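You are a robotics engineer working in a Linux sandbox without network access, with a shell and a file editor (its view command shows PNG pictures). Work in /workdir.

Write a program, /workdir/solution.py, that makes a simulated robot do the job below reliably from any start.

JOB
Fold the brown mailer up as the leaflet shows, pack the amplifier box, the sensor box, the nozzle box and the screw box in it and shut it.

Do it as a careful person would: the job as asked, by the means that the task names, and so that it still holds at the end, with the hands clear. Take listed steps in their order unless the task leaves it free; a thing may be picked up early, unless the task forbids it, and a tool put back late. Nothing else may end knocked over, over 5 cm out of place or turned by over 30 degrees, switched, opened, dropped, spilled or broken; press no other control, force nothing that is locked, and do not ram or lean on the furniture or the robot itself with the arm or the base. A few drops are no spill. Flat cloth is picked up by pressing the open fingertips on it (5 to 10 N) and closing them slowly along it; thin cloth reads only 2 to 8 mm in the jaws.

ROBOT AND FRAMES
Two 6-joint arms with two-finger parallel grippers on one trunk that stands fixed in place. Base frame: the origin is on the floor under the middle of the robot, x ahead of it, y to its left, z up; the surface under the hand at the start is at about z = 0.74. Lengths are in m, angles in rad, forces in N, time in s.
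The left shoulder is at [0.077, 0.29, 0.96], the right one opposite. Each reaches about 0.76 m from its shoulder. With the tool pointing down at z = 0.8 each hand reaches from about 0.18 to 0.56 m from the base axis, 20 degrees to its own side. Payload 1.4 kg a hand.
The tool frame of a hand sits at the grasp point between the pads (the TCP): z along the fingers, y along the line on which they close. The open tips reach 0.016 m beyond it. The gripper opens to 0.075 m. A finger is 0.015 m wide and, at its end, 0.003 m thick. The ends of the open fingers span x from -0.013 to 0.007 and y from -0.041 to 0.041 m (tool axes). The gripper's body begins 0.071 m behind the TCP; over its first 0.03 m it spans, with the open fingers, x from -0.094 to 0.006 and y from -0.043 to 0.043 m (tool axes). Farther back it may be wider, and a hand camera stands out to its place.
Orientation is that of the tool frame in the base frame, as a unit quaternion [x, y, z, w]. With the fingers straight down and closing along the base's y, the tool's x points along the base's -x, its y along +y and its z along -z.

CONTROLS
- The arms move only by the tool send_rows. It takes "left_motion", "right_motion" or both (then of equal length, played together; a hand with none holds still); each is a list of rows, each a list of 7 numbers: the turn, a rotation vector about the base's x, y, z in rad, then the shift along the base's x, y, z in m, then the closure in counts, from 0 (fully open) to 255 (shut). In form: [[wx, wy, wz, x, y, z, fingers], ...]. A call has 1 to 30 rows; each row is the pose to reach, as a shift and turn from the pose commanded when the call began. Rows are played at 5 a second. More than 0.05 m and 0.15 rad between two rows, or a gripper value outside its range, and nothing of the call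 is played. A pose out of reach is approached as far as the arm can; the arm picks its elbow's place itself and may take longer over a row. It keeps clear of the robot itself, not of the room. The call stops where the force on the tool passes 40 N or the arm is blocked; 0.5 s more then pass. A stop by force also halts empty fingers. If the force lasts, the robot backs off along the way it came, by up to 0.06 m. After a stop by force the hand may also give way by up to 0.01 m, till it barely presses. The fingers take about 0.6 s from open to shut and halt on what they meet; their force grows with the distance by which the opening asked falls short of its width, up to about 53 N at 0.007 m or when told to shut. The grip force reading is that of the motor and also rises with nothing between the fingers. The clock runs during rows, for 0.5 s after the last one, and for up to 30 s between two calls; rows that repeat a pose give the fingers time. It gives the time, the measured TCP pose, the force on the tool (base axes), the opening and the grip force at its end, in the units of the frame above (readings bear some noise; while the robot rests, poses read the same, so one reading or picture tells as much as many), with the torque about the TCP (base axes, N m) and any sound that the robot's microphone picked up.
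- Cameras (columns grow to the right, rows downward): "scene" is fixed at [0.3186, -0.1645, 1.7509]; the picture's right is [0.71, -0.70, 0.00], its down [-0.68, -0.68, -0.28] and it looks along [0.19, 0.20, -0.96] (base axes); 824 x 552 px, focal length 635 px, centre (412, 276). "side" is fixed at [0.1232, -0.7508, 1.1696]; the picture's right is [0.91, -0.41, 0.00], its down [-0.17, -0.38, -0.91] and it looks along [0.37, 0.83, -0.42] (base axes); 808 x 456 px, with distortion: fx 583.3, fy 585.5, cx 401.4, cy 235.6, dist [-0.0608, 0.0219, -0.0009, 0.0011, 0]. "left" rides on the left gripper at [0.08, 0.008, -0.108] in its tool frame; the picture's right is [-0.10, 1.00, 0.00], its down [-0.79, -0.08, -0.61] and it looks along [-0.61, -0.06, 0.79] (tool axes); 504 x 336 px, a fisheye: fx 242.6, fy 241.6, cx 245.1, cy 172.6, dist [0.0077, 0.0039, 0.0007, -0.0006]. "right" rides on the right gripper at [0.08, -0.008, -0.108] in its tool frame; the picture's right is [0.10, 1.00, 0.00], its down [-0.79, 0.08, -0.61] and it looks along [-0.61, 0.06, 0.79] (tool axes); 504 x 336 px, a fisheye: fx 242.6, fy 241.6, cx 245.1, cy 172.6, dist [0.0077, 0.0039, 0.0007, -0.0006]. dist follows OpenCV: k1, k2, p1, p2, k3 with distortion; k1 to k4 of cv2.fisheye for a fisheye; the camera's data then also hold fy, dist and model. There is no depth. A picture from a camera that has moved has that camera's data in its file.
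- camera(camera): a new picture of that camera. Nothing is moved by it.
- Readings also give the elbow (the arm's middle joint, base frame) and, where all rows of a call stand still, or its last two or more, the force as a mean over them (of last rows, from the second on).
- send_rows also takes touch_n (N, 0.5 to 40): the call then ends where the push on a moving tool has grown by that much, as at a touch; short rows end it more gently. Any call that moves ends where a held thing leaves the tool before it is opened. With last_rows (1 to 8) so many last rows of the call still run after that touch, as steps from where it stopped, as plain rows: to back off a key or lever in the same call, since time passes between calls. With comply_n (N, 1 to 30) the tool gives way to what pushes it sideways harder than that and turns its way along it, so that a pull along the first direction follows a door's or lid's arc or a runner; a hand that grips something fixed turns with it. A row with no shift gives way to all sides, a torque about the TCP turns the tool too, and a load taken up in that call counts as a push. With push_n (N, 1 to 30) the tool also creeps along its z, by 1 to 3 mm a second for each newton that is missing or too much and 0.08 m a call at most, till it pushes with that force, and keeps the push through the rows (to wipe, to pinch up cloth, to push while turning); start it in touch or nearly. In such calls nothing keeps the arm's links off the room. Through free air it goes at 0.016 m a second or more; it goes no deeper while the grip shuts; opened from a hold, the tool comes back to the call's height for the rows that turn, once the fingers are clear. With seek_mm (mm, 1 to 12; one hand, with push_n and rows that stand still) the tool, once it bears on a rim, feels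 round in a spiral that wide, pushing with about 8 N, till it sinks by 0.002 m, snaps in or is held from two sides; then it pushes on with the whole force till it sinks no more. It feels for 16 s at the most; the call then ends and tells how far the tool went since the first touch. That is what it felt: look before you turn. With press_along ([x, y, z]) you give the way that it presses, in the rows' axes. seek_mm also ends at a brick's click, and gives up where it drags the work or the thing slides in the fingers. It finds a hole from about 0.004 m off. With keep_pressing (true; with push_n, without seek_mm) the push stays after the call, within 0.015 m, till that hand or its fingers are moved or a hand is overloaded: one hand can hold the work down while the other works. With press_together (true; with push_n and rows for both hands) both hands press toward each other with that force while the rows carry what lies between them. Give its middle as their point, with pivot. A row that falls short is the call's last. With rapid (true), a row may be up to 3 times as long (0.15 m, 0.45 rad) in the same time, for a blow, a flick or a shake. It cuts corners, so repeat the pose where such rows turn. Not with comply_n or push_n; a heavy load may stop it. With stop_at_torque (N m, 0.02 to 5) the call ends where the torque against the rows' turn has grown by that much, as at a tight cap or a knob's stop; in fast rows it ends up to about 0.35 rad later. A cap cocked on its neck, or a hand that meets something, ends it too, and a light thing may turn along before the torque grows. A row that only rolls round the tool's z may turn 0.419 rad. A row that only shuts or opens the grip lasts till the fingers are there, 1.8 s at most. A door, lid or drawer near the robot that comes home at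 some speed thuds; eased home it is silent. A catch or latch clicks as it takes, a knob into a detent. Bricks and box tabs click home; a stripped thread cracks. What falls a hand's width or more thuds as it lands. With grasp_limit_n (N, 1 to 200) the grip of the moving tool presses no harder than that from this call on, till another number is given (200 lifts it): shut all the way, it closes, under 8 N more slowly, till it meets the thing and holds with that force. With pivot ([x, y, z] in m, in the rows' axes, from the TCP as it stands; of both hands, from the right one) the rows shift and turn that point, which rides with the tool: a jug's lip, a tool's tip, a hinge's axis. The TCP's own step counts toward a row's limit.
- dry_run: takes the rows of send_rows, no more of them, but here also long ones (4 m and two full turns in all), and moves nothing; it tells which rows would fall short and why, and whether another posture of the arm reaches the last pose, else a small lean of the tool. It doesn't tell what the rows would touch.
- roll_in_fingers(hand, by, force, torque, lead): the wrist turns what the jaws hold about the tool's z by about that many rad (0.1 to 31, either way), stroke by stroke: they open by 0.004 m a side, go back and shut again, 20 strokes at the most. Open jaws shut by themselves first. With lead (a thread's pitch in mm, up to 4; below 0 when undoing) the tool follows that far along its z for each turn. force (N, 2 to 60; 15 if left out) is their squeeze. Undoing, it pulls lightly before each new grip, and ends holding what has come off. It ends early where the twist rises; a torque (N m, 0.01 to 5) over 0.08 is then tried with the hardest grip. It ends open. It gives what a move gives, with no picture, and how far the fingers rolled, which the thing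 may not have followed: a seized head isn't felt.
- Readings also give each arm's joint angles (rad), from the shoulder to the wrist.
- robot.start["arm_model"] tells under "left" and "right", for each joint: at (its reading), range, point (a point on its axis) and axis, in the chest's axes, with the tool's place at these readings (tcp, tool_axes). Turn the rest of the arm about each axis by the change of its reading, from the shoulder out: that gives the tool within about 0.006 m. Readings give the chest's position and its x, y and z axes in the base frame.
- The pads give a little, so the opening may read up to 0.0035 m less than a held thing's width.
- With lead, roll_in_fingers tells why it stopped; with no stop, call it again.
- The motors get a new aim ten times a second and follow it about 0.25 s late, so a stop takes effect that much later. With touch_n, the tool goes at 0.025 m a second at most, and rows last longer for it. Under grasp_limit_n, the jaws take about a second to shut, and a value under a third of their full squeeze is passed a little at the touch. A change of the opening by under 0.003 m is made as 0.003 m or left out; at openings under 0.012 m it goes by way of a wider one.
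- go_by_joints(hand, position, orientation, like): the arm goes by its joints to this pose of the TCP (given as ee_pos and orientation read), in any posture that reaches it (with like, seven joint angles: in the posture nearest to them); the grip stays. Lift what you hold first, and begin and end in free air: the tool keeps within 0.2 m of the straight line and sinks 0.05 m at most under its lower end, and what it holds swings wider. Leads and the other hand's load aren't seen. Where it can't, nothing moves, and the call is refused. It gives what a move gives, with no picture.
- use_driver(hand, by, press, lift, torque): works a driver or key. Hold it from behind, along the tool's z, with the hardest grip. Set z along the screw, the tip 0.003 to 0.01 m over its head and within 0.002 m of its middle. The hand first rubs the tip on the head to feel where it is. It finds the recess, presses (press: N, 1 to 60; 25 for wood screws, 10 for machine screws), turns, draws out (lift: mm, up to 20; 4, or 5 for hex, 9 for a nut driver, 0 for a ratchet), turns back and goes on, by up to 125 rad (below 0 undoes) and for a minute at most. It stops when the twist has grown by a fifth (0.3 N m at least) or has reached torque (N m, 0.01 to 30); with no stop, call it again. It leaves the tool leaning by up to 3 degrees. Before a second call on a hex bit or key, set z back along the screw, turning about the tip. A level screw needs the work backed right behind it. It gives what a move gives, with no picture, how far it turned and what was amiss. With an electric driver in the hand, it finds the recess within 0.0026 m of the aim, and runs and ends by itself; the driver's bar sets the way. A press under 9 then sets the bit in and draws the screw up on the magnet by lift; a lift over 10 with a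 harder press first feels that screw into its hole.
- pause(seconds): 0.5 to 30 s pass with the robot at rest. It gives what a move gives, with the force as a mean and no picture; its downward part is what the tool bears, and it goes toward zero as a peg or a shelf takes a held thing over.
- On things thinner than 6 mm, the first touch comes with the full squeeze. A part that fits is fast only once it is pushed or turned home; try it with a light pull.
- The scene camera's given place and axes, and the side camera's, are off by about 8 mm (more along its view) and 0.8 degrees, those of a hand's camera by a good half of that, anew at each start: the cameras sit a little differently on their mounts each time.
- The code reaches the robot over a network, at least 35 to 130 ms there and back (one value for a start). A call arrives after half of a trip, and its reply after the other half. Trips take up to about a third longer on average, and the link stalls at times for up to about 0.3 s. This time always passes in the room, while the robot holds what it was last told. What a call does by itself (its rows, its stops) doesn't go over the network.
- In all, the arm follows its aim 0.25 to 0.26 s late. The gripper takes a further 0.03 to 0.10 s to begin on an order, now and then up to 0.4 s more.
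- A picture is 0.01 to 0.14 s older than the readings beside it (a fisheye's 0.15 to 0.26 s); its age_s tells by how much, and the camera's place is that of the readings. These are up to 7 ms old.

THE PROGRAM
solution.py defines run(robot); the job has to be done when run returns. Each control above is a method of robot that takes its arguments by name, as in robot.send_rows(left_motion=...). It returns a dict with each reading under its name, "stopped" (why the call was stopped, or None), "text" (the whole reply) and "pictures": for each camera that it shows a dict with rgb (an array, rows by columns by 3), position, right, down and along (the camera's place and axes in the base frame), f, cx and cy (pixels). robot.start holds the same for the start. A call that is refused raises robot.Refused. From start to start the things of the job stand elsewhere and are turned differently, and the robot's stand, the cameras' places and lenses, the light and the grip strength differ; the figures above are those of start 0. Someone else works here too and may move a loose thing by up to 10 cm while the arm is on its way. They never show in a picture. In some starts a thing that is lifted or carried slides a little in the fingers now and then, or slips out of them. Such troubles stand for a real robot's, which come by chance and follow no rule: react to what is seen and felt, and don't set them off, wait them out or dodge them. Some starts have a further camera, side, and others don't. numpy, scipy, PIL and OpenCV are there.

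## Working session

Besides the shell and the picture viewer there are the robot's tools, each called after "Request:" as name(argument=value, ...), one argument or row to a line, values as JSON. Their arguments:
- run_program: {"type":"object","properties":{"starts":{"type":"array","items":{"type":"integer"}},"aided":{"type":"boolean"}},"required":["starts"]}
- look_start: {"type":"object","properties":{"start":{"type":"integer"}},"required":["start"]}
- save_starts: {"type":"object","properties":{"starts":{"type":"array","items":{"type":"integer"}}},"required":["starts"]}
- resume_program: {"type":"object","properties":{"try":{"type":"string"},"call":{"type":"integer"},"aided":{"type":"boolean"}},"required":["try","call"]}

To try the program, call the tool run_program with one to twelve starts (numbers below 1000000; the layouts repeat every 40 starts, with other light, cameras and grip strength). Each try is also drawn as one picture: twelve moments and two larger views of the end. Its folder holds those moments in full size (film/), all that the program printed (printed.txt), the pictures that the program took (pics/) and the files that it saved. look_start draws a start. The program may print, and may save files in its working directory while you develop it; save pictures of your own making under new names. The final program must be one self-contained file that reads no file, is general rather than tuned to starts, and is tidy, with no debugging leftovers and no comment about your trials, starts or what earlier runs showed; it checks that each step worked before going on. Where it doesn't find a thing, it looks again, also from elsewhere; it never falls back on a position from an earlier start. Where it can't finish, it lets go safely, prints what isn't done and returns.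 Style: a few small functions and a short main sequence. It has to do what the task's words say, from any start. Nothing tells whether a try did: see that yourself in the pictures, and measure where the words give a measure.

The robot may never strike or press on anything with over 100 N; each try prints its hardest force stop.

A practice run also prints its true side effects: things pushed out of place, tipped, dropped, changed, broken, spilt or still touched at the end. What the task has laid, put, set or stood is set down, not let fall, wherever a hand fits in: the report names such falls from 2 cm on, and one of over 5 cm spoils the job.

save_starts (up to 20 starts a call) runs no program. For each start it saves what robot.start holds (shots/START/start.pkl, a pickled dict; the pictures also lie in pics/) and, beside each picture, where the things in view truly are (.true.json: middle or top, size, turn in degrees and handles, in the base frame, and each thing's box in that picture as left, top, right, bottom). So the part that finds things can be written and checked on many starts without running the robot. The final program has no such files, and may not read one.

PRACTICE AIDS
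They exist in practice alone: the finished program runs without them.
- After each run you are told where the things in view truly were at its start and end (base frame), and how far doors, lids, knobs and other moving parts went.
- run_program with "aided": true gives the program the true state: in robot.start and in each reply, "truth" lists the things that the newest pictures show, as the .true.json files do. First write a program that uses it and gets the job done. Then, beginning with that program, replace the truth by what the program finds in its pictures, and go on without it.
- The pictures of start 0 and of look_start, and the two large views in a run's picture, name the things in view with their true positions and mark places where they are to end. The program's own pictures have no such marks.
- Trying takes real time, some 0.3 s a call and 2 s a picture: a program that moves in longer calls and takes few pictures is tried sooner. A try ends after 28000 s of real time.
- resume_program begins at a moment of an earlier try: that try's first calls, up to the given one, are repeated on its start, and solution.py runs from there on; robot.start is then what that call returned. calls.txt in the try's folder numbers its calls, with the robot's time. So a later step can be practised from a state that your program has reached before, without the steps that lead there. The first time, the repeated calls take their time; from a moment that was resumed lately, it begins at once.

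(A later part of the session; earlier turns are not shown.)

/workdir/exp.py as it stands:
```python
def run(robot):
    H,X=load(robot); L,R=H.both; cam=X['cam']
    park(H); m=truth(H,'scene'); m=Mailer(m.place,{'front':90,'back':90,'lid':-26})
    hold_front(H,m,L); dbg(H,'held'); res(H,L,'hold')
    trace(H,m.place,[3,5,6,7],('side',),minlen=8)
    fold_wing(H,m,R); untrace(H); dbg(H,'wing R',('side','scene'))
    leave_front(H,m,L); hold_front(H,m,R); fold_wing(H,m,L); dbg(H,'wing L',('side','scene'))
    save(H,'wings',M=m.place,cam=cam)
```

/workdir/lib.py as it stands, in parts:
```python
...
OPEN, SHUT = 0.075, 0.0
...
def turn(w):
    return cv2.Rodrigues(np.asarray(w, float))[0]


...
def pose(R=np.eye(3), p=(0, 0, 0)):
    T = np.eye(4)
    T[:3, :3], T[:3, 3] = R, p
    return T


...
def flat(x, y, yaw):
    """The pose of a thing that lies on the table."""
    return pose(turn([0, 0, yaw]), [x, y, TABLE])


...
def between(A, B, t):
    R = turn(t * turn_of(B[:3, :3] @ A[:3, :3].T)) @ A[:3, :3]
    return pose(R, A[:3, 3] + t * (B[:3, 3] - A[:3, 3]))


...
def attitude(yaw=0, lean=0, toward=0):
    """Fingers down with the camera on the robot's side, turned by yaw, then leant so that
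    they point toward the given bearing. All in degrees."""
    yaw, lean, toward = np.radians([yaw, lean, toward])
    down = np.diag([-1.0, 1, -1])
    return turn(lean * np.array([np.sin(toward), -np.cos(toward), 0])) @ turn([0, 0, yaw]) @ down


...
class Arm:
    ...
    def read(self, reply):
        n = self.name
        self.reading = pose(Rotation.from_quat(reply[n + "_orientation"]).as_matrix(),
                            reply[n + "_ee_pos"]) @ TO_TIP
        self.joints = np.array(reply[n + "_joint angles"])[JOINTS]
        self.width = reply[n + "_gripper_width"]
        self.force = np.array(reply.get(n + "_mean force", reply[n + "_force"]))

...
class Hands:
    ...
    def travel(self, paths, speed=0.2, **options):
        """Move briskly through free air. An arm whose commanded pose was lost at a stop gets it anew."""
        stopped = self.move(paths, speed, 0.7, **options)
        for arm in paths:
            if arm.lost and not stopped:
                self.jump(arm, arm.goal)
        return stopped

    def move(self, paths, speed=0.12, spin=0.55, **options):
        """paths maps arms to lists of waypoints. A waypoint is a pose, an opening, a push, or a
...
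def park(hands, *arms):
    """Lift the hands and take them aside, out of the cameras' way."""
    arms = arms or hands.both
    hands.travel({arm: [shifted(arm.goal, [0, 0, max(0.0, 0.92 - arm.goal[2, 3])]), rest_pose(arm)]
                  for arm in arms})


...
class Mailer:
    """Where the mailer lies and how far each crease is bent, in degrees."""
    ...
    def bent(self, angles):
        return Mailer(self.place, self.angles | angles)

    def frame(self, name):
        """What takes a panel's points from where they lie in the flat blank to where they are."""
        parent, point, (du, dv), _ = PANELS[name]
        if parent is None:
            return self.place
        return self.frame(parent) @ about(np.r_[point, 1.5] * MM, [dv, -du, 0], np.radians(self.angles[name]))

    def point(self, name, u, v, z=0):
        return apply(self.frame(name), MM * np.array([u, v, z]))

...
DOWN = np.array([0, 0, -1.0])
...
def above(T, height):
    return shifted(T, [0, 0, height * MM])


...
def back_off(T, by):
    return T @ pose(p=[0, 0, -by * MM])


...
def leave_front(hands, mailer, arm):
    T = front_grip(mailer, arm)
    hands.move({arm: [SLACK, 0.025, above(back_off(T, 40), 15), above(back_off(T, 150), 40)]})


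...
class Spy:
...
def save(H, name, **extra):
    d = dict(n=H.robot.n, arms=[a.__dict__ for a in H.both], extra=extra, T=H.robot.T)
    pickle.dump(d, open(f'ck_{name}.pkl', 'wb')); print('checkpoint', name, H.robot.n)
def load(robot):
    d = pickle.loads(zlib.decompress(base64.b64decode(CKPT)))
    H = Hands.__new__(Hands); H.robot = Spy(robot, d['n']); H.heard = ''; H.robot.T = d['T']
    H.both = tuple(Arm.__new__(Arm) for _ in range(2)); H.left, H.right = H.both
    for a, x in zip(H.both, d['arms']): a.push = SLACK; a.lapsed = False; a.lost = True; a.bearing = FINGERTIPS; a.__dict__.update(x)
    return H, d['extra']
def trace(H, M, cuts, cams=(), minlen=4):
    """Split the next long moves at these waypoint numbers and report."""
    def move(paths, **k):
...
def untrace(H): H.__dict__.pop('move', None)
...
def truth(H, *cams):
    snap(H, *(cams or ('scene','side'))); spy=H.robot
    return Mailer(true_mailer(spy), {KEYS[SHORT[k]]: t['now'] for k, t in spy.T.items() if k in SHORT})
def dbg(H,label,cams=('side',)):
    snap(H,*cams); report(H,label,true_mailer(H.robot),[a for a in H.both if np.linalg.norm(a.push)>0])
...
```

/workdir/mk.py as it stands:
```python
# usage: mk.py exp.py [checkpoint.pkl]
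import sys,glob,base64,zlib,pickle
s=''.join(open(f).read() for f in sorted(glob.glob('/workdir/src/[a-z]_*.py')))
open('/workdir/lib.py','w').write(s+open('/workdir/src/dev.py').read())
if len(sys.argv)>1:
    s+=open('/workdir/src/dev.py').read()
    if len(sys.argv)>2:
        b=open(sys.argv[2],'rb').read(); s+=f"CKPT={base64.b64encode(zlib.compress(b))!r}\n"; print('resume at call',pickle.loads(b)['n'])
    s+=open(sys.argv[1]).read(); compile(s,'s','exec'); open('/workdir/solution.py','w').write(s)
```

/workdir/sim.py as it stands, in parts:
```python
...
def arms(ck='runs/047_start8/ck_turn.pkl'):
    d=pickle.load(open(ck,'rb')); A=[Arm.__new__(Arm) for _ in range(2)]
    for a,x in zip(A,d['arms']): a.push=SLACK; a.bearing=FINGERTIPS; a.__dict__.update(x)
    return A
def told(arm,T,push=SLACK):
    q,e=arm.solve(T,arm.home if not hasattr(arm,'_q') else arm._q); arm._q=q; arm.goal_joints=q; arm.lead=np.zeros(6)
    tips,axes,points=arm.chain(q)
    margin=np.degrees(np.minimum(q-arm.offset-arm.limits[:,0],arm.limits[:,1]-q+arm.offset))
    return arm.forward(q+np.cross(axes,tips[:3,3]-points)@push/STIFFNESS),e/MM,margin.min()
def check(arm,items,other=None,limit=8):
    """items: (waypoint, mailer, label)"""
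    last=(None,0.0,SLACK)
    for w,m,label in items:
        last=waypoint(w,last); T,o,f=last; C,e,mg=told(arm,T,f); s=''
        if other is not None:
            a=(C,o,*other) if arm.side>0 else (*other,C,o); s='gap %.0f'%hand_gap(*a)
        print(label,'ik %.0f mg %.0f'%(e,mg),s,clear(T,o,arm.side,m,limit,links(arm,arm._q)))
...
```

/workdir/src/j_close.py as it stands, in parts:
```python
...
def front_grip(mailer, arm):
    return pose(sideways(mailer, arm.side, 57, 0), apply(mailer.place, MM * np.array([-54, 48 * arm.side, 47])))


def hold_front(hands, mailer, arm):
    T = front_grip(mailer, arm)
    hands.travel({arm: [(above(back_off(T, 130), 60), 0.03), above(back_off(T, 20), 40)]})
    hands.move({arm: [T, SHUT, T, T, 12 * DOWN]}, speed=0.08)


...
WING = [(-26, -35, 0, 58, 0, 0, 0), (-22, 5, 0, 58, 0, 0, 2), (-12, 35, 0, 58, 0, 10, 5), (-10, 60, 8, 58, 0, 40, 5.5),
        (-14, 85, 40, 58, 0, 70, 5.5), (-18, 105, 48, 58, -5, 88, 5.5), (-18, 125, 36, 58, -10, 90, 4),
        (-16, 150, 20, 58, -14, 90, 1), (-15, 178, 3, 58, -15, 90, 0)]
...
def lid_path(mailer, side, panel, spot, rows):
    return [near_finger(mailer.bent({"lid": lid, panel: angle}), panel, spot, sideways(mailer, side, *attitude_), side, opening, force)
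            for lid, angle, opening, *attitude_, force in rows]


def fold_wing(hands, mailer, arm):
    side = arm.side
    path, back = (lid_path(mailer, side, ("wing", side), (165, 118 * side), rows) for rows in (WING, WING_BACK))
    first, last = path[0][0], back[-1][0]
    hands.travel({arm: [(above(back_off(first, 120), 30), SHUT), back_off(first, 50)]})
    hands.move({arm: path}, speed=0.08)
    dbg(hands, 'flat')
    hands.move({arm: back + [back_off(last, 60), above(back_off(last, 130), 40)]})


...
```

Request:
resume_program(
  try="077_start8",
  call=262,
  aided=true,
)

```text
start 8: the program crashed; ended at 649 s after 7 calls; force stops 0; side effects: parcel front is still touched; picture: runs/078_start8/film.png
truly, at the start (base frame, m): brown mailer middle [0.401, 0.007, 0.741], turned -88.0 degrees; amplifier box middle [0.462, 0.265, 0.749], turned 133.0 degrees; brown mailer inside top [0.405, 0.007, 0.743], turned -88.0 degrees; sensor box middle [0.324, 0.325, 0.749], turned 123.0 degrees; nozzle box middle [0.532, -0.334, 0.749], turned -128.0 degrees; screw box middle [0.513, -0.239, 0.749], turned -66.0 degrees; brown mailer left front ear middle [0.315, 0.118, 0.741], turned to -0.0 degrees (shut 90.0, open 0.0); brown mailer left wall top middle [0.396, 0.162, 0.741], turned to 0.0 degrees (shut 90.0, open 0.0); brown mailer left inner wall middle [0.395, 0.194, 0.741], turned to 0.0 degrees (shut 90.0, open 0.0); brown mailer left outer wall middle [0.397, 0.13, 0.741], turned to -0.0 degrees (shut 90.0, open 0.0); brown mailer front wall middle [0.318, 0.005, 0.741], turned to 0.0 degrees (shut 90.0, open 0.0); brown mailer left back ear middle [0.479, 0.123, 0.741], turned to 0.0 degrees (shut 90.0, open 0.0); brown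 mailer back wall middle [0.484, 0.01, 0.741], turned to -0.0 degrees (shut 90.0, open 0.0); blue t-shirt middle [0.478, -0.602, 0.73], its own corners (two of the hem, then the upper outer ends) [[0.555, -0.418, 0.722], [0.627, -0.493, 0.722], [0.454, -0.602, 0.733], [0.508, -0.618, 0.729]], the middle of its top edge [0.684, -0.715, 0.732], 29% lying open; brown mailer right front ear middle [0.322, -0.109, 0.741], turned to -0.0 degrees (shut 90.0, open 0.0); brown mailer left lid wing middle [0.562, 0.115, 0.741], turned to 0.0 degrees (shut 90.0, open 0.0)
truly, at the end (base frame, m): brown mailer middle [0.421, -0.009, 0.742], turned -101.0 degrees; amplifier box middle [0.424, 0.046, 0.752], turned 169.0 degrees; brown mailer inside top [0.425, -0.01, 0.743], turned -101.0 degrees; sensor box middle [0.324, 0.325, 0.749], turned 123.0 degrees; nozzle box middle [0.413, -0.065, 0.752], turned 170.0 degrees; screw box middle [0.401, -0.008, 0.752], turned 80.0 degrees; brown mailer left wall top middle [0.437, 0.079, 0.8], turned to 79.9 degrees (shut 90.0, open 0.0); brown mailer left inner wall middle [0.437, 0.076, 0.772], turned to 99.3 degrees (shut 90.0, open 0.0); brown mailer front wall middle [0.368, 0.001, 0.77], turned to 89.9 degrees (shut 90.0, open 0.0); brown mailer left outer wall middle [0.438, 0.083, 0.771], turned to 89.6 degrees (shut 90.0, open 0.0); brown mailer back wall middle [0.474, -0.019, 0.771], turned to 90.3 degrees (shut 90.0, open 0.0); brown mailer left lid wing middle [0.512, 0.079, 0.849], turned to 0.1 degrees (shut 90.0, open 0.0); brown mailer lid middle [0.493, -0.023, 0.848], turned to -22.8 degrees (shut 90.0, open 0.0); brown mailer right inner wall middle [0.405, -0.094, 0.771], turned to 86.5 degrees (shut 90.0, open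 0.0); brown mailer right wall top middle [0.404, -0.098, 0.799], turned to 92.8 degrees (shut 90.0, open 0.0); brown mailer right outer wall middle [0.404, -0.101, 0.771], turned to 89.5 degrees (shut 90.0, open 0.0)
truly, parts that move: brown mailer left front ear turns from 90 (shut) to 0 (open) degrees: -0 at the start, -0 to -0 on the way, -0 at the end; brown mailer left wall top turns from 90 (shut) to 0 (open) degrees: 0 at the start, 0 to 79.9 on the way, 79.9 at the end; brown mailer left inner wall turns from 90 (shut) to 0 (open) degrees: 0 at the start, 0 to 99.3 on the way, 99.3 at the end; brown mailer left outer wall turns from 90 (shut) to 0 (open) degrees: -0 at the start, -0 to 89.6 on the way, 89.6 at the end; brown mailer front wall turns from 90 (shut) to 0 (open) degrees: 0 at the start, 0 to 89.9 on the way, 89.9 at the end; brown mailer left back ear turns from 90 (shut) to 0 (open) degrees: 0 at the start, 0 to 0 on the way, 0 at the end; brown mailer back wall turns from 90 (shut) to 0 (open) degrees: -0 at the start, -0 to 90.6 on the way, 90.3 at the end; brown mailer right front ear turns from 90 (shut) to 0 (open) degrees: -0 at the start, -0 to -0 on the way, -0 at the end
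[269] held: Lfe=90? Lt=80 Li=99 Lo=90 F=90 Lbe=90? B=90 Rfe=90? Ri=86 Rt=93 Ro=90 lid=-23 Rbe=90? | ([0.421, -0.009, 0.742], -11.0, 0)
      left tip [-60.7  48.6  43. ] goal [-58.   47.5  47. ] F [ 2.9  1.8 16.6] w 2.3 g 51.4 rot 0.6
    269 left hold miss [-2.4  1.6 -4. ] dq [-0.05, -0.34, -0.26, -0.11, -0.39, 0.31] lead [0.2, 0.8, 0.5, -0.4, 0.4, 0.3] w 2.3 g 51.4
Traceback (most recent call last):
  File "solution.py", line 1183, in run
    fold_wing(H,m,R); untrace(H); dbg(H,'wing R',('side','scene'))
    ~~~~~~~~~^^^^^^^
  File "solution.py", line 1057, in fold_wing
    hands.travel({arm: [(above(back_off(first, 120), 30), SHUT), back_off(first, 50)]})
    ~~~~~~~~~~~~^^^^^^^^^^^^^^^^^^^^^^^^^^^^^^^^^^^^^^^^^^^^^^^^^^^^^^^^^^^^^^^^^^^^^^^
  File "solution.py", line 226, in travel
    stopped = self.move(paths, speed, 0.7, **options)
TypeError: trace.<locals>.move() takes 1 positional argument but 3 were given
```

```bash
cd /workdir; sed -i 's/stopped = self.move(paths, speed, 0.7, \*\*options)/stopped = self.move(paths, speed=speed, spin=0.7, **options)/' src/b_arm.py; python3 mk.py exp.py runs/077_start8/ck_packed.pkl
```

```text
resume at call 262
```

Request:
resume_program(
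  try="077_start8",
  call=262,
  aided=true,
)

```text
start 8: the program ran to its end; ended at 687 s after 31 calls; force stops 0; side effects: parcel front is still touched; picture: runs/079_start8/film.png
truly, at the start (base frame, m): brown mailer middle [0.401, 0.007, 0.741], turned -88.0 degrees; amplifier box middle [0.462, 0.265, 0.749], turned 133.0 degrees; brown mailer inside top [0.405, 0.007, 0.743], turned -88.0 degrees; sensor box middle [0.324, 0.325, 0.749], turned 123.0 degrees; nozzle box middle [0.532, -0.334, 0.749], turned -128.0 degrees; screw box middle [0.513, -0.239, 0.749], turned -66.0 degrees; brown mailer left front ear middle [0.315, 0.118, 0.741], turned to -0.0 degrees (shut 90.0, open 0.0); brown mailer left wall top middle [0.396, 0.162, 0.741], turned to 0.0 degrees (shut 90.0, open 0.0); brown mailer left inner wall middle [0.395, 0.194, 0.741], turned to 0.0 degrees (shut 90.0, open 0.0); brown mailer left outer wall middle [0.397, 0.13, 0.741], turned to -0.0 degrees (shut 90.0, open 0.0); brown mailer front wall middle [0.318, 0.005, 0.741], turned to 0.0 degrees (shut 90.0, open 0.0); brown mailer left back ear middle [0.479, 0.123, 0.741], turned to 0.0 degrees (shut 90.0, open 0.0); brown mailer back wall middle [0.484, 0.01, 0.741], turned to -0.0 degrees (shut 90.0, open 0.0); blue t-shirt middle [0.478, -0.602, 0.73], its own corners (two of the hem, then the upper outer ends) [[0.555, -0.418, 0.722], [0.627, -0.493, 0.722], [0.454, -0.602, 0.733], [0.508, -0.618, 0.729]], the middle of its top edge [0.684, -0.715, 0.732], 29% lying open; brown mailer right front ear middle [0.322, -0.109, 0.741], turned to -0.0 degrees (shut 90.0, open 0.0); brown mailer left lid wing middle [0.562, 0.115, 0.741], turned to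 0.0 degrees (shut 90.0, open 0.0)
truly, at the end (base frame, m): brown mailer middle [0.418, -0.009, 0.742], turned -101.0 degrees; amplifier box middle [0.422, 0.047, 0.752], turned 169.0 degrees; brown mailer inside top [0.422, -0.009, 0.743], turned -101.0 degrees; sensor box middle [0.324, 0.325, 0.749], turned 123.0 degrees; nozzle box middle [0.41, -0.064, 0.752], turned 170.0 degrees; screw box middle [0.399, -0.008, 0.752], turned 80.0 degrees; brown mailer right wall top middle [0.402, -0.097, 0.799], turned to 92.5 degrees (shut 90.0, open 0.0); brown mailer right inner wall middle [0.402, -0.093, 0.771], turned to 86.8 degrees (shut 90.0, open 0.0); brown mailer right outer wall middle [0.401, -0.1, 0.771], turned to 89.5 degrees (shut 90.0, open 0.0); brown mailer front wall middle [0.366, 0.001, 0.77], turned to 90.3 degrees (shut 90.0, open 0.0); brown mailer right lid wing middle [0.446, -0.119, 0.852], turned to 4.5 degrees (shut 90.0, open 0.0); brown mailer back wall middle [0.471, -0.018, 0.771], turned to 91.0 degrees (shut 90.0, open 0.0); brown mailer lid middle [0.467, -0.018, 0.852], turned to 3.0 degrees (shut 90.0, open 0.0); brown mailer left inner wall middle [0.434, 0.076, 0.772], turned to 99.1 degrees (shut 90.0, open 0.0); brown mailer left lid wing middle [0.485, 0.084, 0.852], turned to 1.4 degrees (shut 90.0, open 0.0); brown mailer left wall top middle [0.435, 0.08, 0.8], turned to 80.1 degrees (shut 90.0, open 0.0)
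truly, parts that move: brown mailer left front ear turns from 90 (shut) to 0 (open) degrees: -0 at the start, -0 to -0 on the way, -0 at the end; brown mailer left wall top turns from 90 (shut) to 0 (open) degrees: 0 at the start, 0 to 80.1 on the way, 80.1 at the end; brown mailer left inner wall turns from 90 (shut) to 0 (open) degrees: 0 at the start, 0 to 99.3 on the way, 99.1 at the end; brown mailer left outer wall turns from 90 (shut) to 0 (open) degrees: -0 at the start, -0 to 89.6 on the way, 89.6 at the end; brown mailer front wall turns from 90 (shut) to 0 (open) degrees: 0 at the start, 0 to 91.3 on the way, 90.3 at the end; brown mailer left back ear turns from 90 (shut) to 0 (open) degrees: 0 at the start, 0 to 0 on the way, 0 at the end; brown mailer back wall turns from 90 (shut) to 0 (open) degrees: -0 at the start, -0 to 91.3 on the way, 91 at the end; brown mailer right front ear turns from 90 (shut) to 0 (open) degrees: -0 at the start, -0 to -0 on the way, -0 at the end
0? Ri=86 Rt=93 Ro=90 lid=-23 Rbe=90? | ([0.421, -0.009, 0.742], -11.0, 0)
      left tip [-61.   48.   42.5] goal [-58.   47.5  47. ] F [ 2.6  1.9 15. ] w 2.3 g 51.0 rot 0.7
    269 left hold miss [-2.8  1.1 -4.5] dq [-0.16, -0.4, -0.32, 0.12, -0.45, 0.03] lead [0.2, 0.8, 0.5, -0.4, 0.4, 0.3] w 2.3 g 51.0
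[272] wp3: Lfe=90? Lt=80 Li=99 Lo=90 F=91 Lbe=90? B=90? Rfe=90? Ri=87 Rt=93 Ro=90 lid=14 Rbe=90? Rw=13 | ([0.42, -0.009, 0.743], -11.0, 2)
      right tip [  34.2 -106.9  117.8] goal [  46.  -112.3  115.4] F [ 7.6 -0.7 -1.4] w 0.0 g 39.0 rot 2.9
[274] wp5: Lfe=90? Lt=80 Li=99 Lo=90 F=90 Lbe=90? B=90? Rfe=90? Ri=87? Rt=93 Ro=90 lid=18 Rbe=90? Rw=5 | ([0.42, -0.009, 0.742], -11.0, 0)
      right tip [ 51.9 -75.  126.6] goal [ 50.9 -90.3 113.8] F [ 7.  -1.3 -0.8] w 39.5 g 0.0 rot 4.4
[276] wp6: Lfe=90? Lt=80 Li=99 Lo=90 F=90 Lbe=90? B=91 Rfe=90? Ri=87? Rt=93 Ro=90? lid=9 Rbe=90? Rw=5 | ([0.42, -0.009, 0.742], -11.0, 0)
      right tip [ 69.4 -58.3 131.6] goal [ 60.8 -74.6 118. ] F [-6.  -1.8  0.4] w 48.3 g 0.1 rot 5.3
[278] wp7: Lfe=90? Lt=80 Li=99 Lo=90 F=90 Lbe=90? B=91 Rfe=90? Ri=87? Rt=93 Ro=90? lid=5 Rbe=90? Rw=5 | ([0.42, -0.009, 0.742], -11.0, 0)
      right tip [ 72.7 -53.2 125.8] goal [ 59.2 -62.6 116.2] F [-4.8 -2.   1.1] w 36.1 g 0.1 rot 5.0
[280] wp9: Lfe=90? Lt=80 Li=99 Lo=90 F=90 Lbe=90? B=91 Rfe=90? Ri=87 Rt=93 Ro=90? lid=3 Rbe=90? Rw=5 | ([0.42, -0.009, 0.742], -11.0, 0)
      right tip [ 66.2 -46.4 110.7] goal [ 66.5 -46.1 111. ] F [-2.  -1.6  0.2] w 4.0 g 0.1 rot 0.2
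[281] flat: Lfe=90? Lt=80 Li=99 Lo=90 F=90 Lbe=90? B=91 Rfe=90? Ri=87 Rt=93 Ro=90? lid=3 Rbe=90? Rw=5 | ([0.42, -0.009, 0.742], -11.0, 0)
      left tip [-60.1  48.5  42.6] goal [-57.   47.7  47. ] F [ 1.4  1.3 13.3] w 2.3 g 50.5 rot 0.5
[284] wing R: Lfe=90? Lt=80 Li=99 Lo=90 F=90 Lbe=90? B=91 Rfe=90? Ri=87 Rt=93 Ro=90 lid=3 Rbe=90? Rw=5? | ([0.42, -0.009, 0.742], -11.0, 0)
      left tip [-60.2  48.3  42.7] goal [-57.   47.7  47. ] F [ 0.1  1.6 13.8] w 2.3 g 51.4 rot 0.4
[290] flat: Lfe=90? Lt=80 Li=99 Lo=90? F=90 Lbe=90? B=91 Rfe=90? Lw=2 Ri=87 Rt=92 Ro=90 lid=3 Rbe=90? Rw=4? | ([0.419, -0.009, 0.742], -11.0, 0)
      right tip [-57.9 -52.3  41. ] goal [-54.3 -48.1  47. ] F [ 1.1 -1.1 12.2] w 2.5 g 51.5 rot 1.5
[293] wing L: Lfe=90? Lt=80 Li=99 Lo=90? F=90 Lbe=90? B=91 Rfe=90? Lw=1 Ri=87 Rt=92 Ro=90 lid=3 Rbe=90? Rw=4 | ([0.418, -0.009, 0.742], -11.0, 0)
      right tip [-57.  -52.2  40.7] goal [-53.3 -48.   47. ] F [ 0.2 -1.8 14.9] w 2.5 g 50.9 rot 1.5
checkpoint wings 293
```

```bash
cd /workdir; python3 - <<'E'
s=open('src/j_close.py').read()
a=s.index("WING = "); b=s.index("FLAP = ")
s=s[:a]+'''WING = [(-26, -40, 0, 58, 0, 0, 0), (-18, 0, 0, 58, 0, 0, 2), (5, 20, 0, 58, 5, 0, 6), (8, 45, 0, 58, 12, 10, 6), (2, 70, 8, 58, 12, 40, 6),
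        (-5, 90, 40, 58, 6, 70, 6), (-10, 108, 48, 58, 0, 88, 6), (-12, 125, 36, 58, -6, 90, 4),
        (-12, 150, 20, 58, -12, 90, 1), (-12, 178, 3, 58, -12, 90, 0)]
WING_BACK = [(-12, 150, 30, 58, -12, 90, 0), (-12, 110, 60, 58, -10, 90, 0), (-12, 70, 60, 58, -5, 90, 0)]
'''+s[b:]
s=s.replace("(165, 118 * side)","(147, 116 * side)")
open('src/j_close.py','w').write(s)
E
cat > exp.py <<'E'
def run(robot):
    H,X=load(robot); L,R=H.both; cam=X['cam']
    park(H); m=truth(H,'scene'); m=Mailer(m.place,{'front':90,'back':90,'lid':-26})
    hold_front(H,m,L); m=Mailer(truth(H,'side').place,m.angles)
    trace(H,m.place,[3,4,5,6,7,8],('side',),minlen=8)
    fold_wing(H,m,R); untrace(H); dbg(H,'wing R',('side',))
    save(H,'wing',M=m.place,cam=cam)
E
python3 mk.py exp.py runs/077_start8/ck_packed.pkl
```

```text
resume at call 262
```

Request:
resume_program(
  try="077_start8",
  call=262,
  aided=true,
)

```text
start 8: the program ran to its end; ended at 666 s after 25 calls; force stops 0; side effects: parcel front is still touched; picture: runs/080_start8/film.png
truly, at the start (base frame, m): brown mailer middle [0.401, 0.007, 0.741], turned -88.0 degrees; amplifier box middle [0.462, 0.265, 0.749], turned 133.0 degrees; brown mailer inside top [0.405, 0.007, 0.743], turned -88.0 degrees; sensor box middle [0.324, 0.325, 0.749], turned 123.0 degrees; nozzle box middle [0.532, -0.334, 0.749], turned -128.0 degrees; screw box middle [0.513, -0.239, 0.749], turned -66.0 degrees; brown mailer left front ear middle [0.315, 0.118, 0.741], turned to -0.0 degrees (shut 90.0, open 0.0); brown mailer left wall top middle [0.396, 0.162, 0.741], turned to 0.0 degrees (shut 90.0, open 0.0); brown mailer left inner wall middle [0.395, 0.194, 0.741], turned to 0.0 degrees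 (shut 90.0, open 0.0); brown mailer left outer wall middle [0.397, 0.13, 0.741], turned to -0.0 degrees (shut 90.0, open 0.0); brown mailer front wall middle [0.318, 0.005, 0.741], turned to 0.0 degrees (shut 90.0, open 0.0); brown mailer left back ear middle [0.479, 0.123, 0.741], turned to 0.0 degrees (shut 90.0, open 0.0); brown mailer back wall middle [0.484, 0.01, 0.741], turned to -0.0 degrees (shut 90.0, open 0.0); blue t-shirt middle [0.478, -0.602, 0.73], its own corners (two of the hem, then the upper outer ends) [[0.555, -0.418, 0.722], [0.627, -0.493, 0.722], [0.454, -0.602, 0.733], [0.508, -0.618, 0.729]], the middle of its top edge [0.684, -0.715, 0.732], 29% lying open; brown mailer right front ear middle [0.322, -0.109, 0.741], turned to -0.0 degrees (shut 90.0, open 0.0); brown mailer left lid wing middle [0.562, 0.115, 0.741], turned to 0.0 degrees (shut 90.0, open 0.0)
truly, at the end (base frame, m): brown mailer middle [0.42, -0.009, 0.742], turned -100.0 degrees; amplifier box middle [0.424, 0.046, 0.752], turned 169.0 degrees; brown mailer inside top [0.424, -0.01, 0.743], turned -100.0 degrees; sensor box middle [0.324, 0.325, 0.749], turned 123.0 degrees; nozzle box middle [0.413, -0.065, 0.752], turned 170.0 degrees; screw box middle [0.401, -0.009, 0.752], turned 80.0 degrees; brown mailer left wall top middle [0.437, 0.079, 0.8], turned to 80.1 degrees (shut 90.0, open 0.0); brown mailer left inner wall middle [0.436, 0.076, 0.772], turned to 99.1 degrees (shut 90.0, open 0.0); brown mailer front wall middle [0.367, 0.001, 0.77], turned to 90.1 degrees (shut 90.0, open 0.0); brown mailer left outer wall middle [0.437, 0.083, 0.771], turned to 89.6 degrees (shut 90.0, open 0.0); brown mailer back wall middle [0.474, -0.019, 0.771], turned to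 89.1 degrees (shut 90.0, open 0.0); brown mailer left lid wing middle [0.517, 0.078, 0.847], turned to 0.1 degrees (shut 90.0, open 0.0); brown mailer lid middle [0.498, -0.024, 0.846], turned to -26.0 degrees (shut 90.0, open 0.0); brown mailer right lid wing middle [0.478, -0.125, 0.848], turned to 5.1 degrees (shut 90.0, open 0.0); brown mailer right inner wall middle [0.405, -0.094, 0.771], turned to 86.8 degrees (shut 90.0, open 0.0); brown mailer right wall top middle [0.404, -0.098, 0.799], turned to 92.5 degrees (shut 90.0, open 0.0)
truly, parts that move: brown mailer left front ear turns from 90 (shut) to 0 (open) degrees: -0 at the start, -0 to -0 on the way, -0 at the end; brown mailer left wall top turns from 90 (shut) to 0 (open) degrees: 0 at the start, 0 to 80.1 on the way, 80.1 at the end; brown mailer left inner wall turns from 90 (shut) to 0 (open) degrees: 0 at the start, 0 to 99.3 on the way, 99.1 at the end; brown mailer left outer wall turns from 90 (shut) to 0 (open) degrees: -0 at the start, -0 to 89.6 on the way, 89.6 at the end; brown mailer front wall turns from 90 (shut) to 0 (open) degrees: 0 at the start, 0 to 90.1 on the way, 90.1 at the end; brown mailer left back ear turns from 90 (shut) to 0 (open) degrees: 0 at the start, 0 to 0 on the way, 0 at the end; brown mailer back wall turns from 90 (shut) to 0 (open) degrees: -0 at the start, -0 to 91 on the way, 89.1 at the end; brown mailer right front ear turns from 90 (shut) to 0 (open) degrees: -0 at the start, -0 to -0 on the way, -0 at the end
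[272] wp3: Lfe=90? Lt=80 Li=99 Lo=90 F=90 Lbe=90? B=91 Rfe=90? Ri=87 Rt=92 Ro=90 lid=-21 Rbe=90? Rw=7 | ([0.42, -0.009, 0.742], -11.0, 0)
      right tip [   8.5 -109.2   84.5] goal [  40.8 -114.5   93.5] F [ 4.4  0.3 -3.8] w 0.0 g 38.9 rot 7.1
[274] wp4: Lfe=90? Lt=80 Li=99 Lo=90 F=90 Lbe=90? B=91 Rfe=90? Ri=87 Rt=92 Ro=90 lid=-21 Rbe=90? Rw=7 | ([0.42, -0.009, 0.742], -11.0, 0)
      right tip [ -4.6 -97.6  89.6] goal [  26.4 -107.1   91. ] F [ 6.4 -0.3 -4.1] w 0.0 g 39.4 rot 7.2
[276] wp5: Lfe=90? Lt=80 Li=99 Lo=90 F=90 Lbe=90? B=91 Rfe=90? Ri=87 Rt=92 Ro=90 lid=-21 Rbe=90? Rw=7 | ([0.42, -0.009, 0.742], -11.0, 0)
      right tip [  5.9 -82.5  97.6] goal [ 24.4 -96.7  91.4] F [ 4.   1.4 -2.6] w 8.0 g 0.1 rot 5.1
[278] wp6: Lfe=90? Lt=80 Li=99 Lo=90 F=90 Lbe=90? B=90 Rfe=90? Ri=87 Rt=92 Ro=90 lid=-25 Rbe=90? Rw=5 | ([0.42, -0.009, 0.742], -11.0, 0)
      right tip [ 36.6 -68.8 106.3] goal [ 42.5 -87.1  93.5] F [-6.4 -1.9  0.8] w 39.9 g 0.1 rot 4.9
[280] wp7: Lfe=90? Lt=80 Li=99 Lo=90 F=90 Lbe=90? B=90? Rfe=90? Ri=87 Rt=92 Ro=90 lid=-32 Rbe=90? Rw=4 | ([0.42, -0.009, 0.741], -11.0, 0)
      right tip [ 57.5 -54.3 115.6] goal [ 51.8 -73.4  99. ] F [-8.7 -2.7  0.2] w 47.9 g 0.0 rot 5.7
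[282] wp8: Lfe=90? Lt=80 Li=99 Lo=90 F=90 Lbe=90? B=89 Rfe=90? Ri=87 Rt=92 Ro=90? lid=-34 Rbe=90? Rw=5 | ([0.42, -0.009, 0.741], -11.0, 0)
      right tip [ 64.  -52.3 112.2] goal [ 51.1 -63.7  97.8] F [ 0.4 -0.7  2.4] w 35.7 g 0.1 rot 4.8
[284] wp10: Lfe=90? Lt=80 Li=99 Lo=90 F=90 Lbe=90? B=89 Rfe=90? Ri=87 Rt=92 Ro=90 lid=-32 Rbe=90? Rw=3 | ([0.42, -0.009, 0.741], -11.0, 0)
      right tip [ 59.3 -48.3  95.6] goal [ 60.1 -48.1  94. ] F [-6.6 -3.2  0.7] w 3.4 g 0.0 rot 0.1
[285] flat: Lfe=90? Lt=80 Li=99 Lo=90 F=90 Lbe=90? B=89 Rfe=90? Ri=87 Rt=92 Ro=90 lid=-32 Rbe=90? Rw=3 | ([0.42, -0.009, 0.741], -11.0, 0)
      left tip [-61.2  48.4  42.3] goal [-57.   47.7  47. ] F [ 1.4  1.2 14.8] w 2.3 g 50.5 rot 0.7
[287] wing R: Lfe=90? Lt=80 Li=99 Lo=90 F=90 Lbe=90? B=89 Rfe=90? Ri=87 Rt=92 Ro=90? lid=-26 Rbe=90? Rw=5 | ([0.42, -0.009, 0.742], -10.0, 0)
      left tip [-60.   49.2  42.6] goal [-56.1  48.6  47. ] F [ 0.   2.  14.1] w 2.3 g 50.8 rot 0.6
checkpoint wing 287
```

```bash
cd /workdir; python3 - <<'E'
s=open('src/j_close.py').read()
a=s.index("WING = "); b=s.index("FLAP = ")
s=s[:a]+'''WING = [(-18, 25, 70, 58, -5, 90, 0), (-18, 55, 60, 58, -5, 90, 1), (-18, 80, 45, 58, -8, 90, 3.5), (-18, 105, 42, 58, -10, 90, 5),
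        (-16, 125, 33, 58, -12, 90, 4), (-14, 150, 19, 58, -14, 90, 1), (-14, 178, 3, 58, -14, 90, 0)]
WING_BACK = [(-14, 150, 30, 58, -14, 90, 0), (-16, 110, 60, 58, -10, 90, 0), (-18, 70, 60, 58, -5, 90, 0)]
'''+s[b:]
s=s.replace("(147, 116 * side)","(166, 114 * side)")
s=s.replace("def fold_wing(",'''def wing_grip(mailer, side, lid, angle):
    shape, wing = mailer.bent({"lid": lid, ("wing", side): angle}), ("wing", side)
    R = shape.frame(wing)[:3, :3] @ turn([0, np.pi / 2, 0]) @ attitude(-90 * side, 55, -90 * side)
    return pose(R, shape.point(wing, 156, 97 * side, 1.5))


def bend_wing(hands, mailer, arm):
    """Pinch a wing and wrench it round, so that it stays about half folded."""
    grip = lambda lid, angle: wing_grip(mailer, arm.side, lid, angle)
    first, last = grip(mailer.angles["lid"], 0), grip(-18, 60)
    hands.travel({arm: [(above(back_off(first, 130), 20), OPEN), back_off(first, 60)]})
    hands.move({arm: [first, 0.03, SHUT, first, *[grip(-18, angle) for angle in (20, 45, 70, 92, 112)]]})
    dbg(hands, 'wrenched', ('side', arm.name))
    hands.move({arm: [grip(-18, 85), last, 0.045, back_off(last, 75)]})


def fold_wing(''')
s=s.replace("hands.travel({arm: [(above(back_off(first, 120), 30), SHUT), back_off(first, 50)]})","hands.travel({arm: [(back_off(first, 50), 0.07)]})")
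open('src/j_close.py','w').write(s)
E
cat > t.py <<'E'
from sim import *
L,R=arms('runs/077_start8/ck_packed.pkl')
A={'front':90,'back':90,'lid':-26}|{(e,s):90 for e in ('front ear','back ear','outer','top','inner') for s in (1,-1)}
for pl in (flat(.418,-.013,-.14),):
  m=Mailer(pl,A)
  C=told(L,front_grip(m,L),12*DOWN)[0]
  w=('wing',-1)
  print(wing_grip(m,-1,0,0)[:3,:3].round(2))
  check(R,[((wing_grip(m,-1,*r),.003),m.bent({'lid':r[0],w:r[1]}),r) for r in ((-26,0),(-18,20),(-18,45),(-18,70),(-18,92),(-18,112))],(C,.003))
  a=back_off(wing_grip(m,-1,-18,60),75); b=back_off(lid_path(m,-1,w,(166,-114),WING)[0][0],50)
  check(R,[((between(a,b,t),.06),m.bent({'lid':-18,w:55}),t) for t in (0,.33,.66,1)],(C,.003),15)
  check(R,[(p,m.bent({'lid':r[0],w:max(r[1],55)}),r[:2]) for p,r in zip(lid_path(m,-1,w,(166,-114),WING),WING)],(C,.003))
E
python3 mk.py; python3 t.py
```

```text
[[-0.1 -1.   0.1]
 [-0.6  0.1  0.8]
 [-0.8 -0.  -0.6]]
(-26, 0) ik 0 mg 25 gap 121 {'Rw': '-0f+0'}
(-18, 20) ik 0 mg 42 gap 118 {'Rw': '-0f+1'}
(-18, 45) ik 0 mg 57 gap 96 {'Rw': '-0f-0'}
(-18, 70) ik 0 mg 58 gap 77 {'Rw': '-0f+0'}
(-18, 92) ik 0 mg 64 gap 52 {'Rw': '-0f+0'}
(-18, 112) ik 0 mg 42 gap 36 {'lid': '7f+0', 'flap': '6f+4', 'Rw': '-0f-1'}
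0 ik 0 mg 52 gap 83 {}
0.33 ik 0 mg 54 gap 107 {'Rw': '13f+0'}
0.66 ik 0 mg 41 gap 138 {}
1 ik 0 mg 29 gap 176 {}
(-18, 25) ik 0 mg 30 gap 131 {}
(-18, 55) ik 0 mg 31 gap 123 {'Rw': '-2f+0'}
(-18, 80) ik 0 mg 30 gap 112 {'lid': '8f-0', 'Rw': '-1f+0'}
(-18, 105) ik 0 mg 30 gap 97 {'lid': '2f-1', 'flap': '5f-1', 'Rw': '-1f+0'}
(-16, 125) ik 0 mg 30 gap 91 {'lid': '1f-1', 'flap': '0f-1', 'Rw': '-0f+0'}
(-14, 150) ik 0 mg 30 gap 88 {'lid': '0f-0', 'flap': '0f-3', 'Rw': '-0f+0'}
(-14, 178) ik 0 mg 30 gap 88 {'lid': '-1f-0', 'flap': '-1f-3', 'Rw': '-1f-1'}
```

```bash
cd /workdir; cat > exp.py <<'E'
def run(robot):
    H,X=load(robot); L,R=H.both; cam=X['cam']
    park(H); m=truth(H,'scene'); m=Mailer(m.place,{'front':90,'back':90,'lid':-26})
    hold_front(H,m,L); m=Mailer(truth(H,'side').place,m.angles)
    bend_wing(H,m,R); dbg(H,'bent')
    trace(H,m.place,[3,4,5],('side',),minlen=7)
    fold_wing(H,m,R); untrace(H); dbg(H,'wing R',('side',))
    leave_front(H,m,L); hold_front(H,m,R); m=Mailer(truth(H,'side').place,m.angles)
    bend_wing(H,m,L); fold_wing(H,m,L); dbg(H,'wing L',('scene','side'))
    save(H,'wings',M=m.place,cam=cam)
E
python3 mk.py exp.py runs/077_start8/ck_packed.pkl
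```

```text
resume at call 262
```

Request:
resume_program(
  try="077_start8",
  call=262,
  aided=true,
)

```text
start 8: the program ran to its end; ended at 714 s after 41 calls; force stops 0; side effects: parcel front is still touched; picture: runs/081_start8/film.png
truly, at the start (base frame, m): brown mailer middle [0.401, 0.007, 0.741], turned -88.0 degrees; amplifier box middle [0.462, 0.265, 0.749], turned 133.0 degrees; brown mailer inside top [0.405, 0.007, 0.743], turned -88.0 degrees; sensor box middle [0.324, 0.325, 0.749], turned 123.0 degrees; nozzle box middle [0.532, -0.334, 0.749], turned -128.0 degrees; screw box middle [0.513, -0.239, 0.749], turned -66.0 degrees; brown mailer left front ear middle [0.315, 0.118, 0.741], turned to -0.0 degrees (shut 90.0, open 0.0); brown mailer left wall top middle [0.396, 0.162, 0.741], turned to 0.0 degrees (shut 90.0, open 0.0); brown mailer left inner wall middle [0.395, 0.194, 0.741], turned to 0.0 degrees (shut 90.0, open 0.0); brown mailer left outer wall middle [0.397, 0.13, 0.741], turned to -0.0 degrees (shut 90.0, open 0.0); brown mailer front wall middle [0.318, 0.005, 0.741], turned to 0.0 degrees (shut 90.0, open 0.0); brown mailer left back ear middle [0.479, 0.123, 0.741], turned to 0.0 degrees (shut 90.0, open 0.0); brown mailer back wall middle [0.484, 0.01, 0.741], turned to -0.0 degrees (shut 90.0, open 0.0); blue t-shirt middle [0.478, -0.602, 0.73], its own corners (two of the hem, then the upper outer ends) [[0.555, -0.418, 0.722], [0.627, -0.493, 0.722], [0.454, -0.602, 0.733], [0.508, -0.618, 0.729]], the middle of its top edge [0.684, -0.715, 0.732], 29% lying open; brown mailer right front ear middle [0.322, -0.109, 0.741], turned to -0.0 degrees (shut 90.0, open 0.0); brown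 mailer left lid wing middle [0.562, 0.115, 0.741], turned to 0.0 degrees (shut 90.0, open 0.0)
truly, at the end (base frame, m): brown mailer middle [0.432, -0.013, 0.742], turned -103.0 degrees; amplifier box middle [0.437, 0.043, 0.752], turned 167.0 degrees; brown mailer inside top [0.436, -0.014, 0.743], turned -103.0 degrees; sensor box middle [0.324, 0.325, 0.749], turned 123.0 degrees; nozzle box middle [0.421, -0.067, 0.752], turned 167.0 degrees; screw box middle [0.412, -0.01, 0.752], turned 77.0 degrees; brown mailer right wall top middle [0.411, -0.1, 0.799], turned to 92.1 degrees (shut 90.0, open 0.0); brown mailer right inner wall middle [0.412, -0.097, 0.771], turned to 87.2 degrees (shut 90.0, open 0.0); brown mailer right outer wall middle [0.41, -0.104, 0.771], turned to 89.5 degrees (shut 90.0, open 0.0); brown mailer front wall middle [0.379, 0.0, 0.77], turned to 89.6 degrees (shut 90.0, open 0.0); brown mailer right lid wing middle [0.464, -0.104, 0.857], turned to 90.6 degrees (shut 90.0, open 0.0); brown mailer back wall middle [0.484, -0.025, 0.771], turned to 90.8 degrees (shut 90.0, open 0.0); brown mailer lid middle [0.502, -0.029, 0.848], turned to -22.4 degrees (shut 90.0, open 0.0); brown mailer left front ear middle [0.423, 0.082, 0.769], turned to 89.5 degrees (shut 90.0, open 0.0); brown mailer left inner wall middle [0.451, 0.071, 0.772], turned to 98.9 degrees (shut 90.0, open 0.0); brown mailer left wall top middle [0.452, 0.075, 0.8], turned to 80.3 degrees (shut 90.0, open 0.0)
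truly, parts that move: brown mailer left front ear turns from 90 (shut) to 0 (open) degrees: -0 at the start, -0 to 89.5 on the way, 89.5 at the end; brown mailer left wall top turns from 90 (shut) to 0 (open) degrees: 0 at the start, 0 to 80.3 on the way, 80.3 at the end; brown mailer left inner wall turns from 90 (shut) to 0 (open) degrees: 0 at the start, 0 to 99.3 on the way, 98.9 at the end; brown mailer left outer wall turns from 90 (shut) to 0 (open) degrees: -0 at the start, -0 to 89.6 on the way, 89.6 at the end; brown mailer front wall turns from 90 (shut) to 0 (open) degrees: 0 at the start, 0 to 90.6 on the way, 89.6 at the end; brown mailer left back ear turns from 90 (shut) to 0 (open) degrees: 0 at the start, 0 to 0 on the way, 0 at the end; brown mailer back wall turns from 90 (shut) to 0 (open) degrees: -0 at the start, -0 to 90.8 on the way, 90.8 at the end; brown mailer right front ear turns from 90 (shut) to 0 (open) degrees: -0 at the start, -0 to 89.5 on the way, 89.5 at the end
86? Rt=93 Ro=90 lid=-20 Rbe=90? Rw=56 | ([0.42, -0.009, 0.742], -10.0, 0)
      left tip [-60.4  49.8  41.6] goal [-56.1  48.6  47. ] F [ 0.3  0.8 15. ] w 2.3 g 50.9 rot 0.9
[278] wp3: Lfe=90? Lt=80 Li=99 Lo=90 F=90 Lbe=90? B=90? Rfe=90? Ri=86 Rt=93 Ro=90 lid=-21 Rbe=90? Rw=91 | ([0.42, -0.009, 0.742], -10.0, 0)
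      right tip [ 58.1 -82.1 117.5] goal [ 63.2 -89.  117.4] F [ 0.5 -2.3  0. ] w 45.1 g 0.1 rot 1.5
[280] wp4: Lfe=90? Lt=80 Li=99 Lo=90 F=90 Lbe=90? B=90? Rfe=90? Ri=86 Rt=93 Ro=90 lid=-23 Rbe=90? Rw=105 | ([0.422, -0.008, 0.742], -9.0, 0)
      right tip [ 65.7 -71.4 119.8] goal [ 61.6 -75.2 116.9] F [-4.6 -5.5 -0.6] w 42.2 g 0.2 rot 1.8
[282] wp5: Lfe=90? Lt=80 Li=99 Lo=90 F=90 Lbe=90? B=90? Rfe=90? Ri=86 Rt=93 Ro=90 lid=-25 Rbe=90? Rw=111 | ([0.422, -0.008, 0.742], -9.0, 0)
      right tip [ 73.4 -69.2 117.4] goal [ 59.  -64.9 115.4] F [-9.7 -6.3  1.2] w 33.4 g 0.0 rot 3.1
[284] wp7: Lfe=90? Lt=80 Li=99 Lo=90 F=90 Lbe=90? B=90? Rfe=90? Ri=87 Rt=93 Ro=90 lid=-16 Rbe=90? Rw=172 | ([0.424, -0.006, 0.741], -8.0, 0)
      right tip [ 73.1 -66.5 118.5] goal [ 66.  -50.1 112.2] F [-5.4 -9.5  4.7] w 3.2 g 42.0 rot 2.7
[285] flat: Lfe=90? Lt=80 Li=99 Lo=90 F=90 Lbe=90? B=90? Rfe=90? Ri=87 Rt=93 Ro=90 lid=-16 Rbe=90? Rw=172 | ([0.424, -0.006, 0.741], -8.0, 0)
      left tip [-60.3  50.   41.7] goal [-58.  47.  47.] F [ 3.3  3.3 12.3] w 2.5 g 51.3 rot 1.5
[287] wing R: Lfe=90? Lt=80 Li=99 Lo=90 F=90 Lbe=90? B=90 Rfe=90 Ri=87 Rt=93 Ro=90? lid=-22 Rbe=90? Rw=172? | ([0.423, -0.006, 0.741], -9.0, 0)
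      left tip [-60.3  49.1  41.7] goal [-57.8  46.2  47. ] F [-0.   1.4 14.9] w 2.3 g 50.8 rot 1.6
[295] wrenched: Lfe=90? Lt=80 Li=99 Lo=90? F=90 Lbe=90? B=90? Rfe=90 Lw=112 Ri=87 Rt=92 Ro=90 lid=-21 Rbe=90? Rw=91? | ([0.429, -0.009, 0.743], -11.0, 2)
      right tip [-59.5 -53.8  41.7] goal [-62.  -50.7  47. ] F [ 0.8 -0.  13.5] w 2.3 g 51.4 rot 1.7
  STOP 298 send_rows stopped in row 12 (left hand): the held thing left the tool; the commanded 
[300] flat: Lfe=90? Lt=80 Li=99? Lo=90? F=89 Lbe=90? B=91? Rfe=90 Lw=172 Ri=87 Rt=92 Ro=90 lid=-14 Rbe=90? Rw=91 | ([0.432, -0.013, 0.741], -13.0, 0)
      right tip [-58.1 -51.4  45.4] goal [-64.  -49.6  47. ] F [-0.2 -0.8  1.1] w 2.3 g 51.0 rot 2.0
[303] wing L: Lfe=90 Lt=80? Li=99 Lo=90? F=90 Lbe=90? B=91 Rfe=90 Lw=172? Ri=87 Rt=92 Ro=90 lid=-22 Rbe=90? Rw=91 | ([0.432, -0.013, 0.742], -13.0, 0)
      right tip [-60.1 -53.8  41.3] goal [-64.  -49.6  47. ] F [-1.7 -3.2 15.4] w 2.3 g 51.2 rot 2.3
checkpoint wings 303
```

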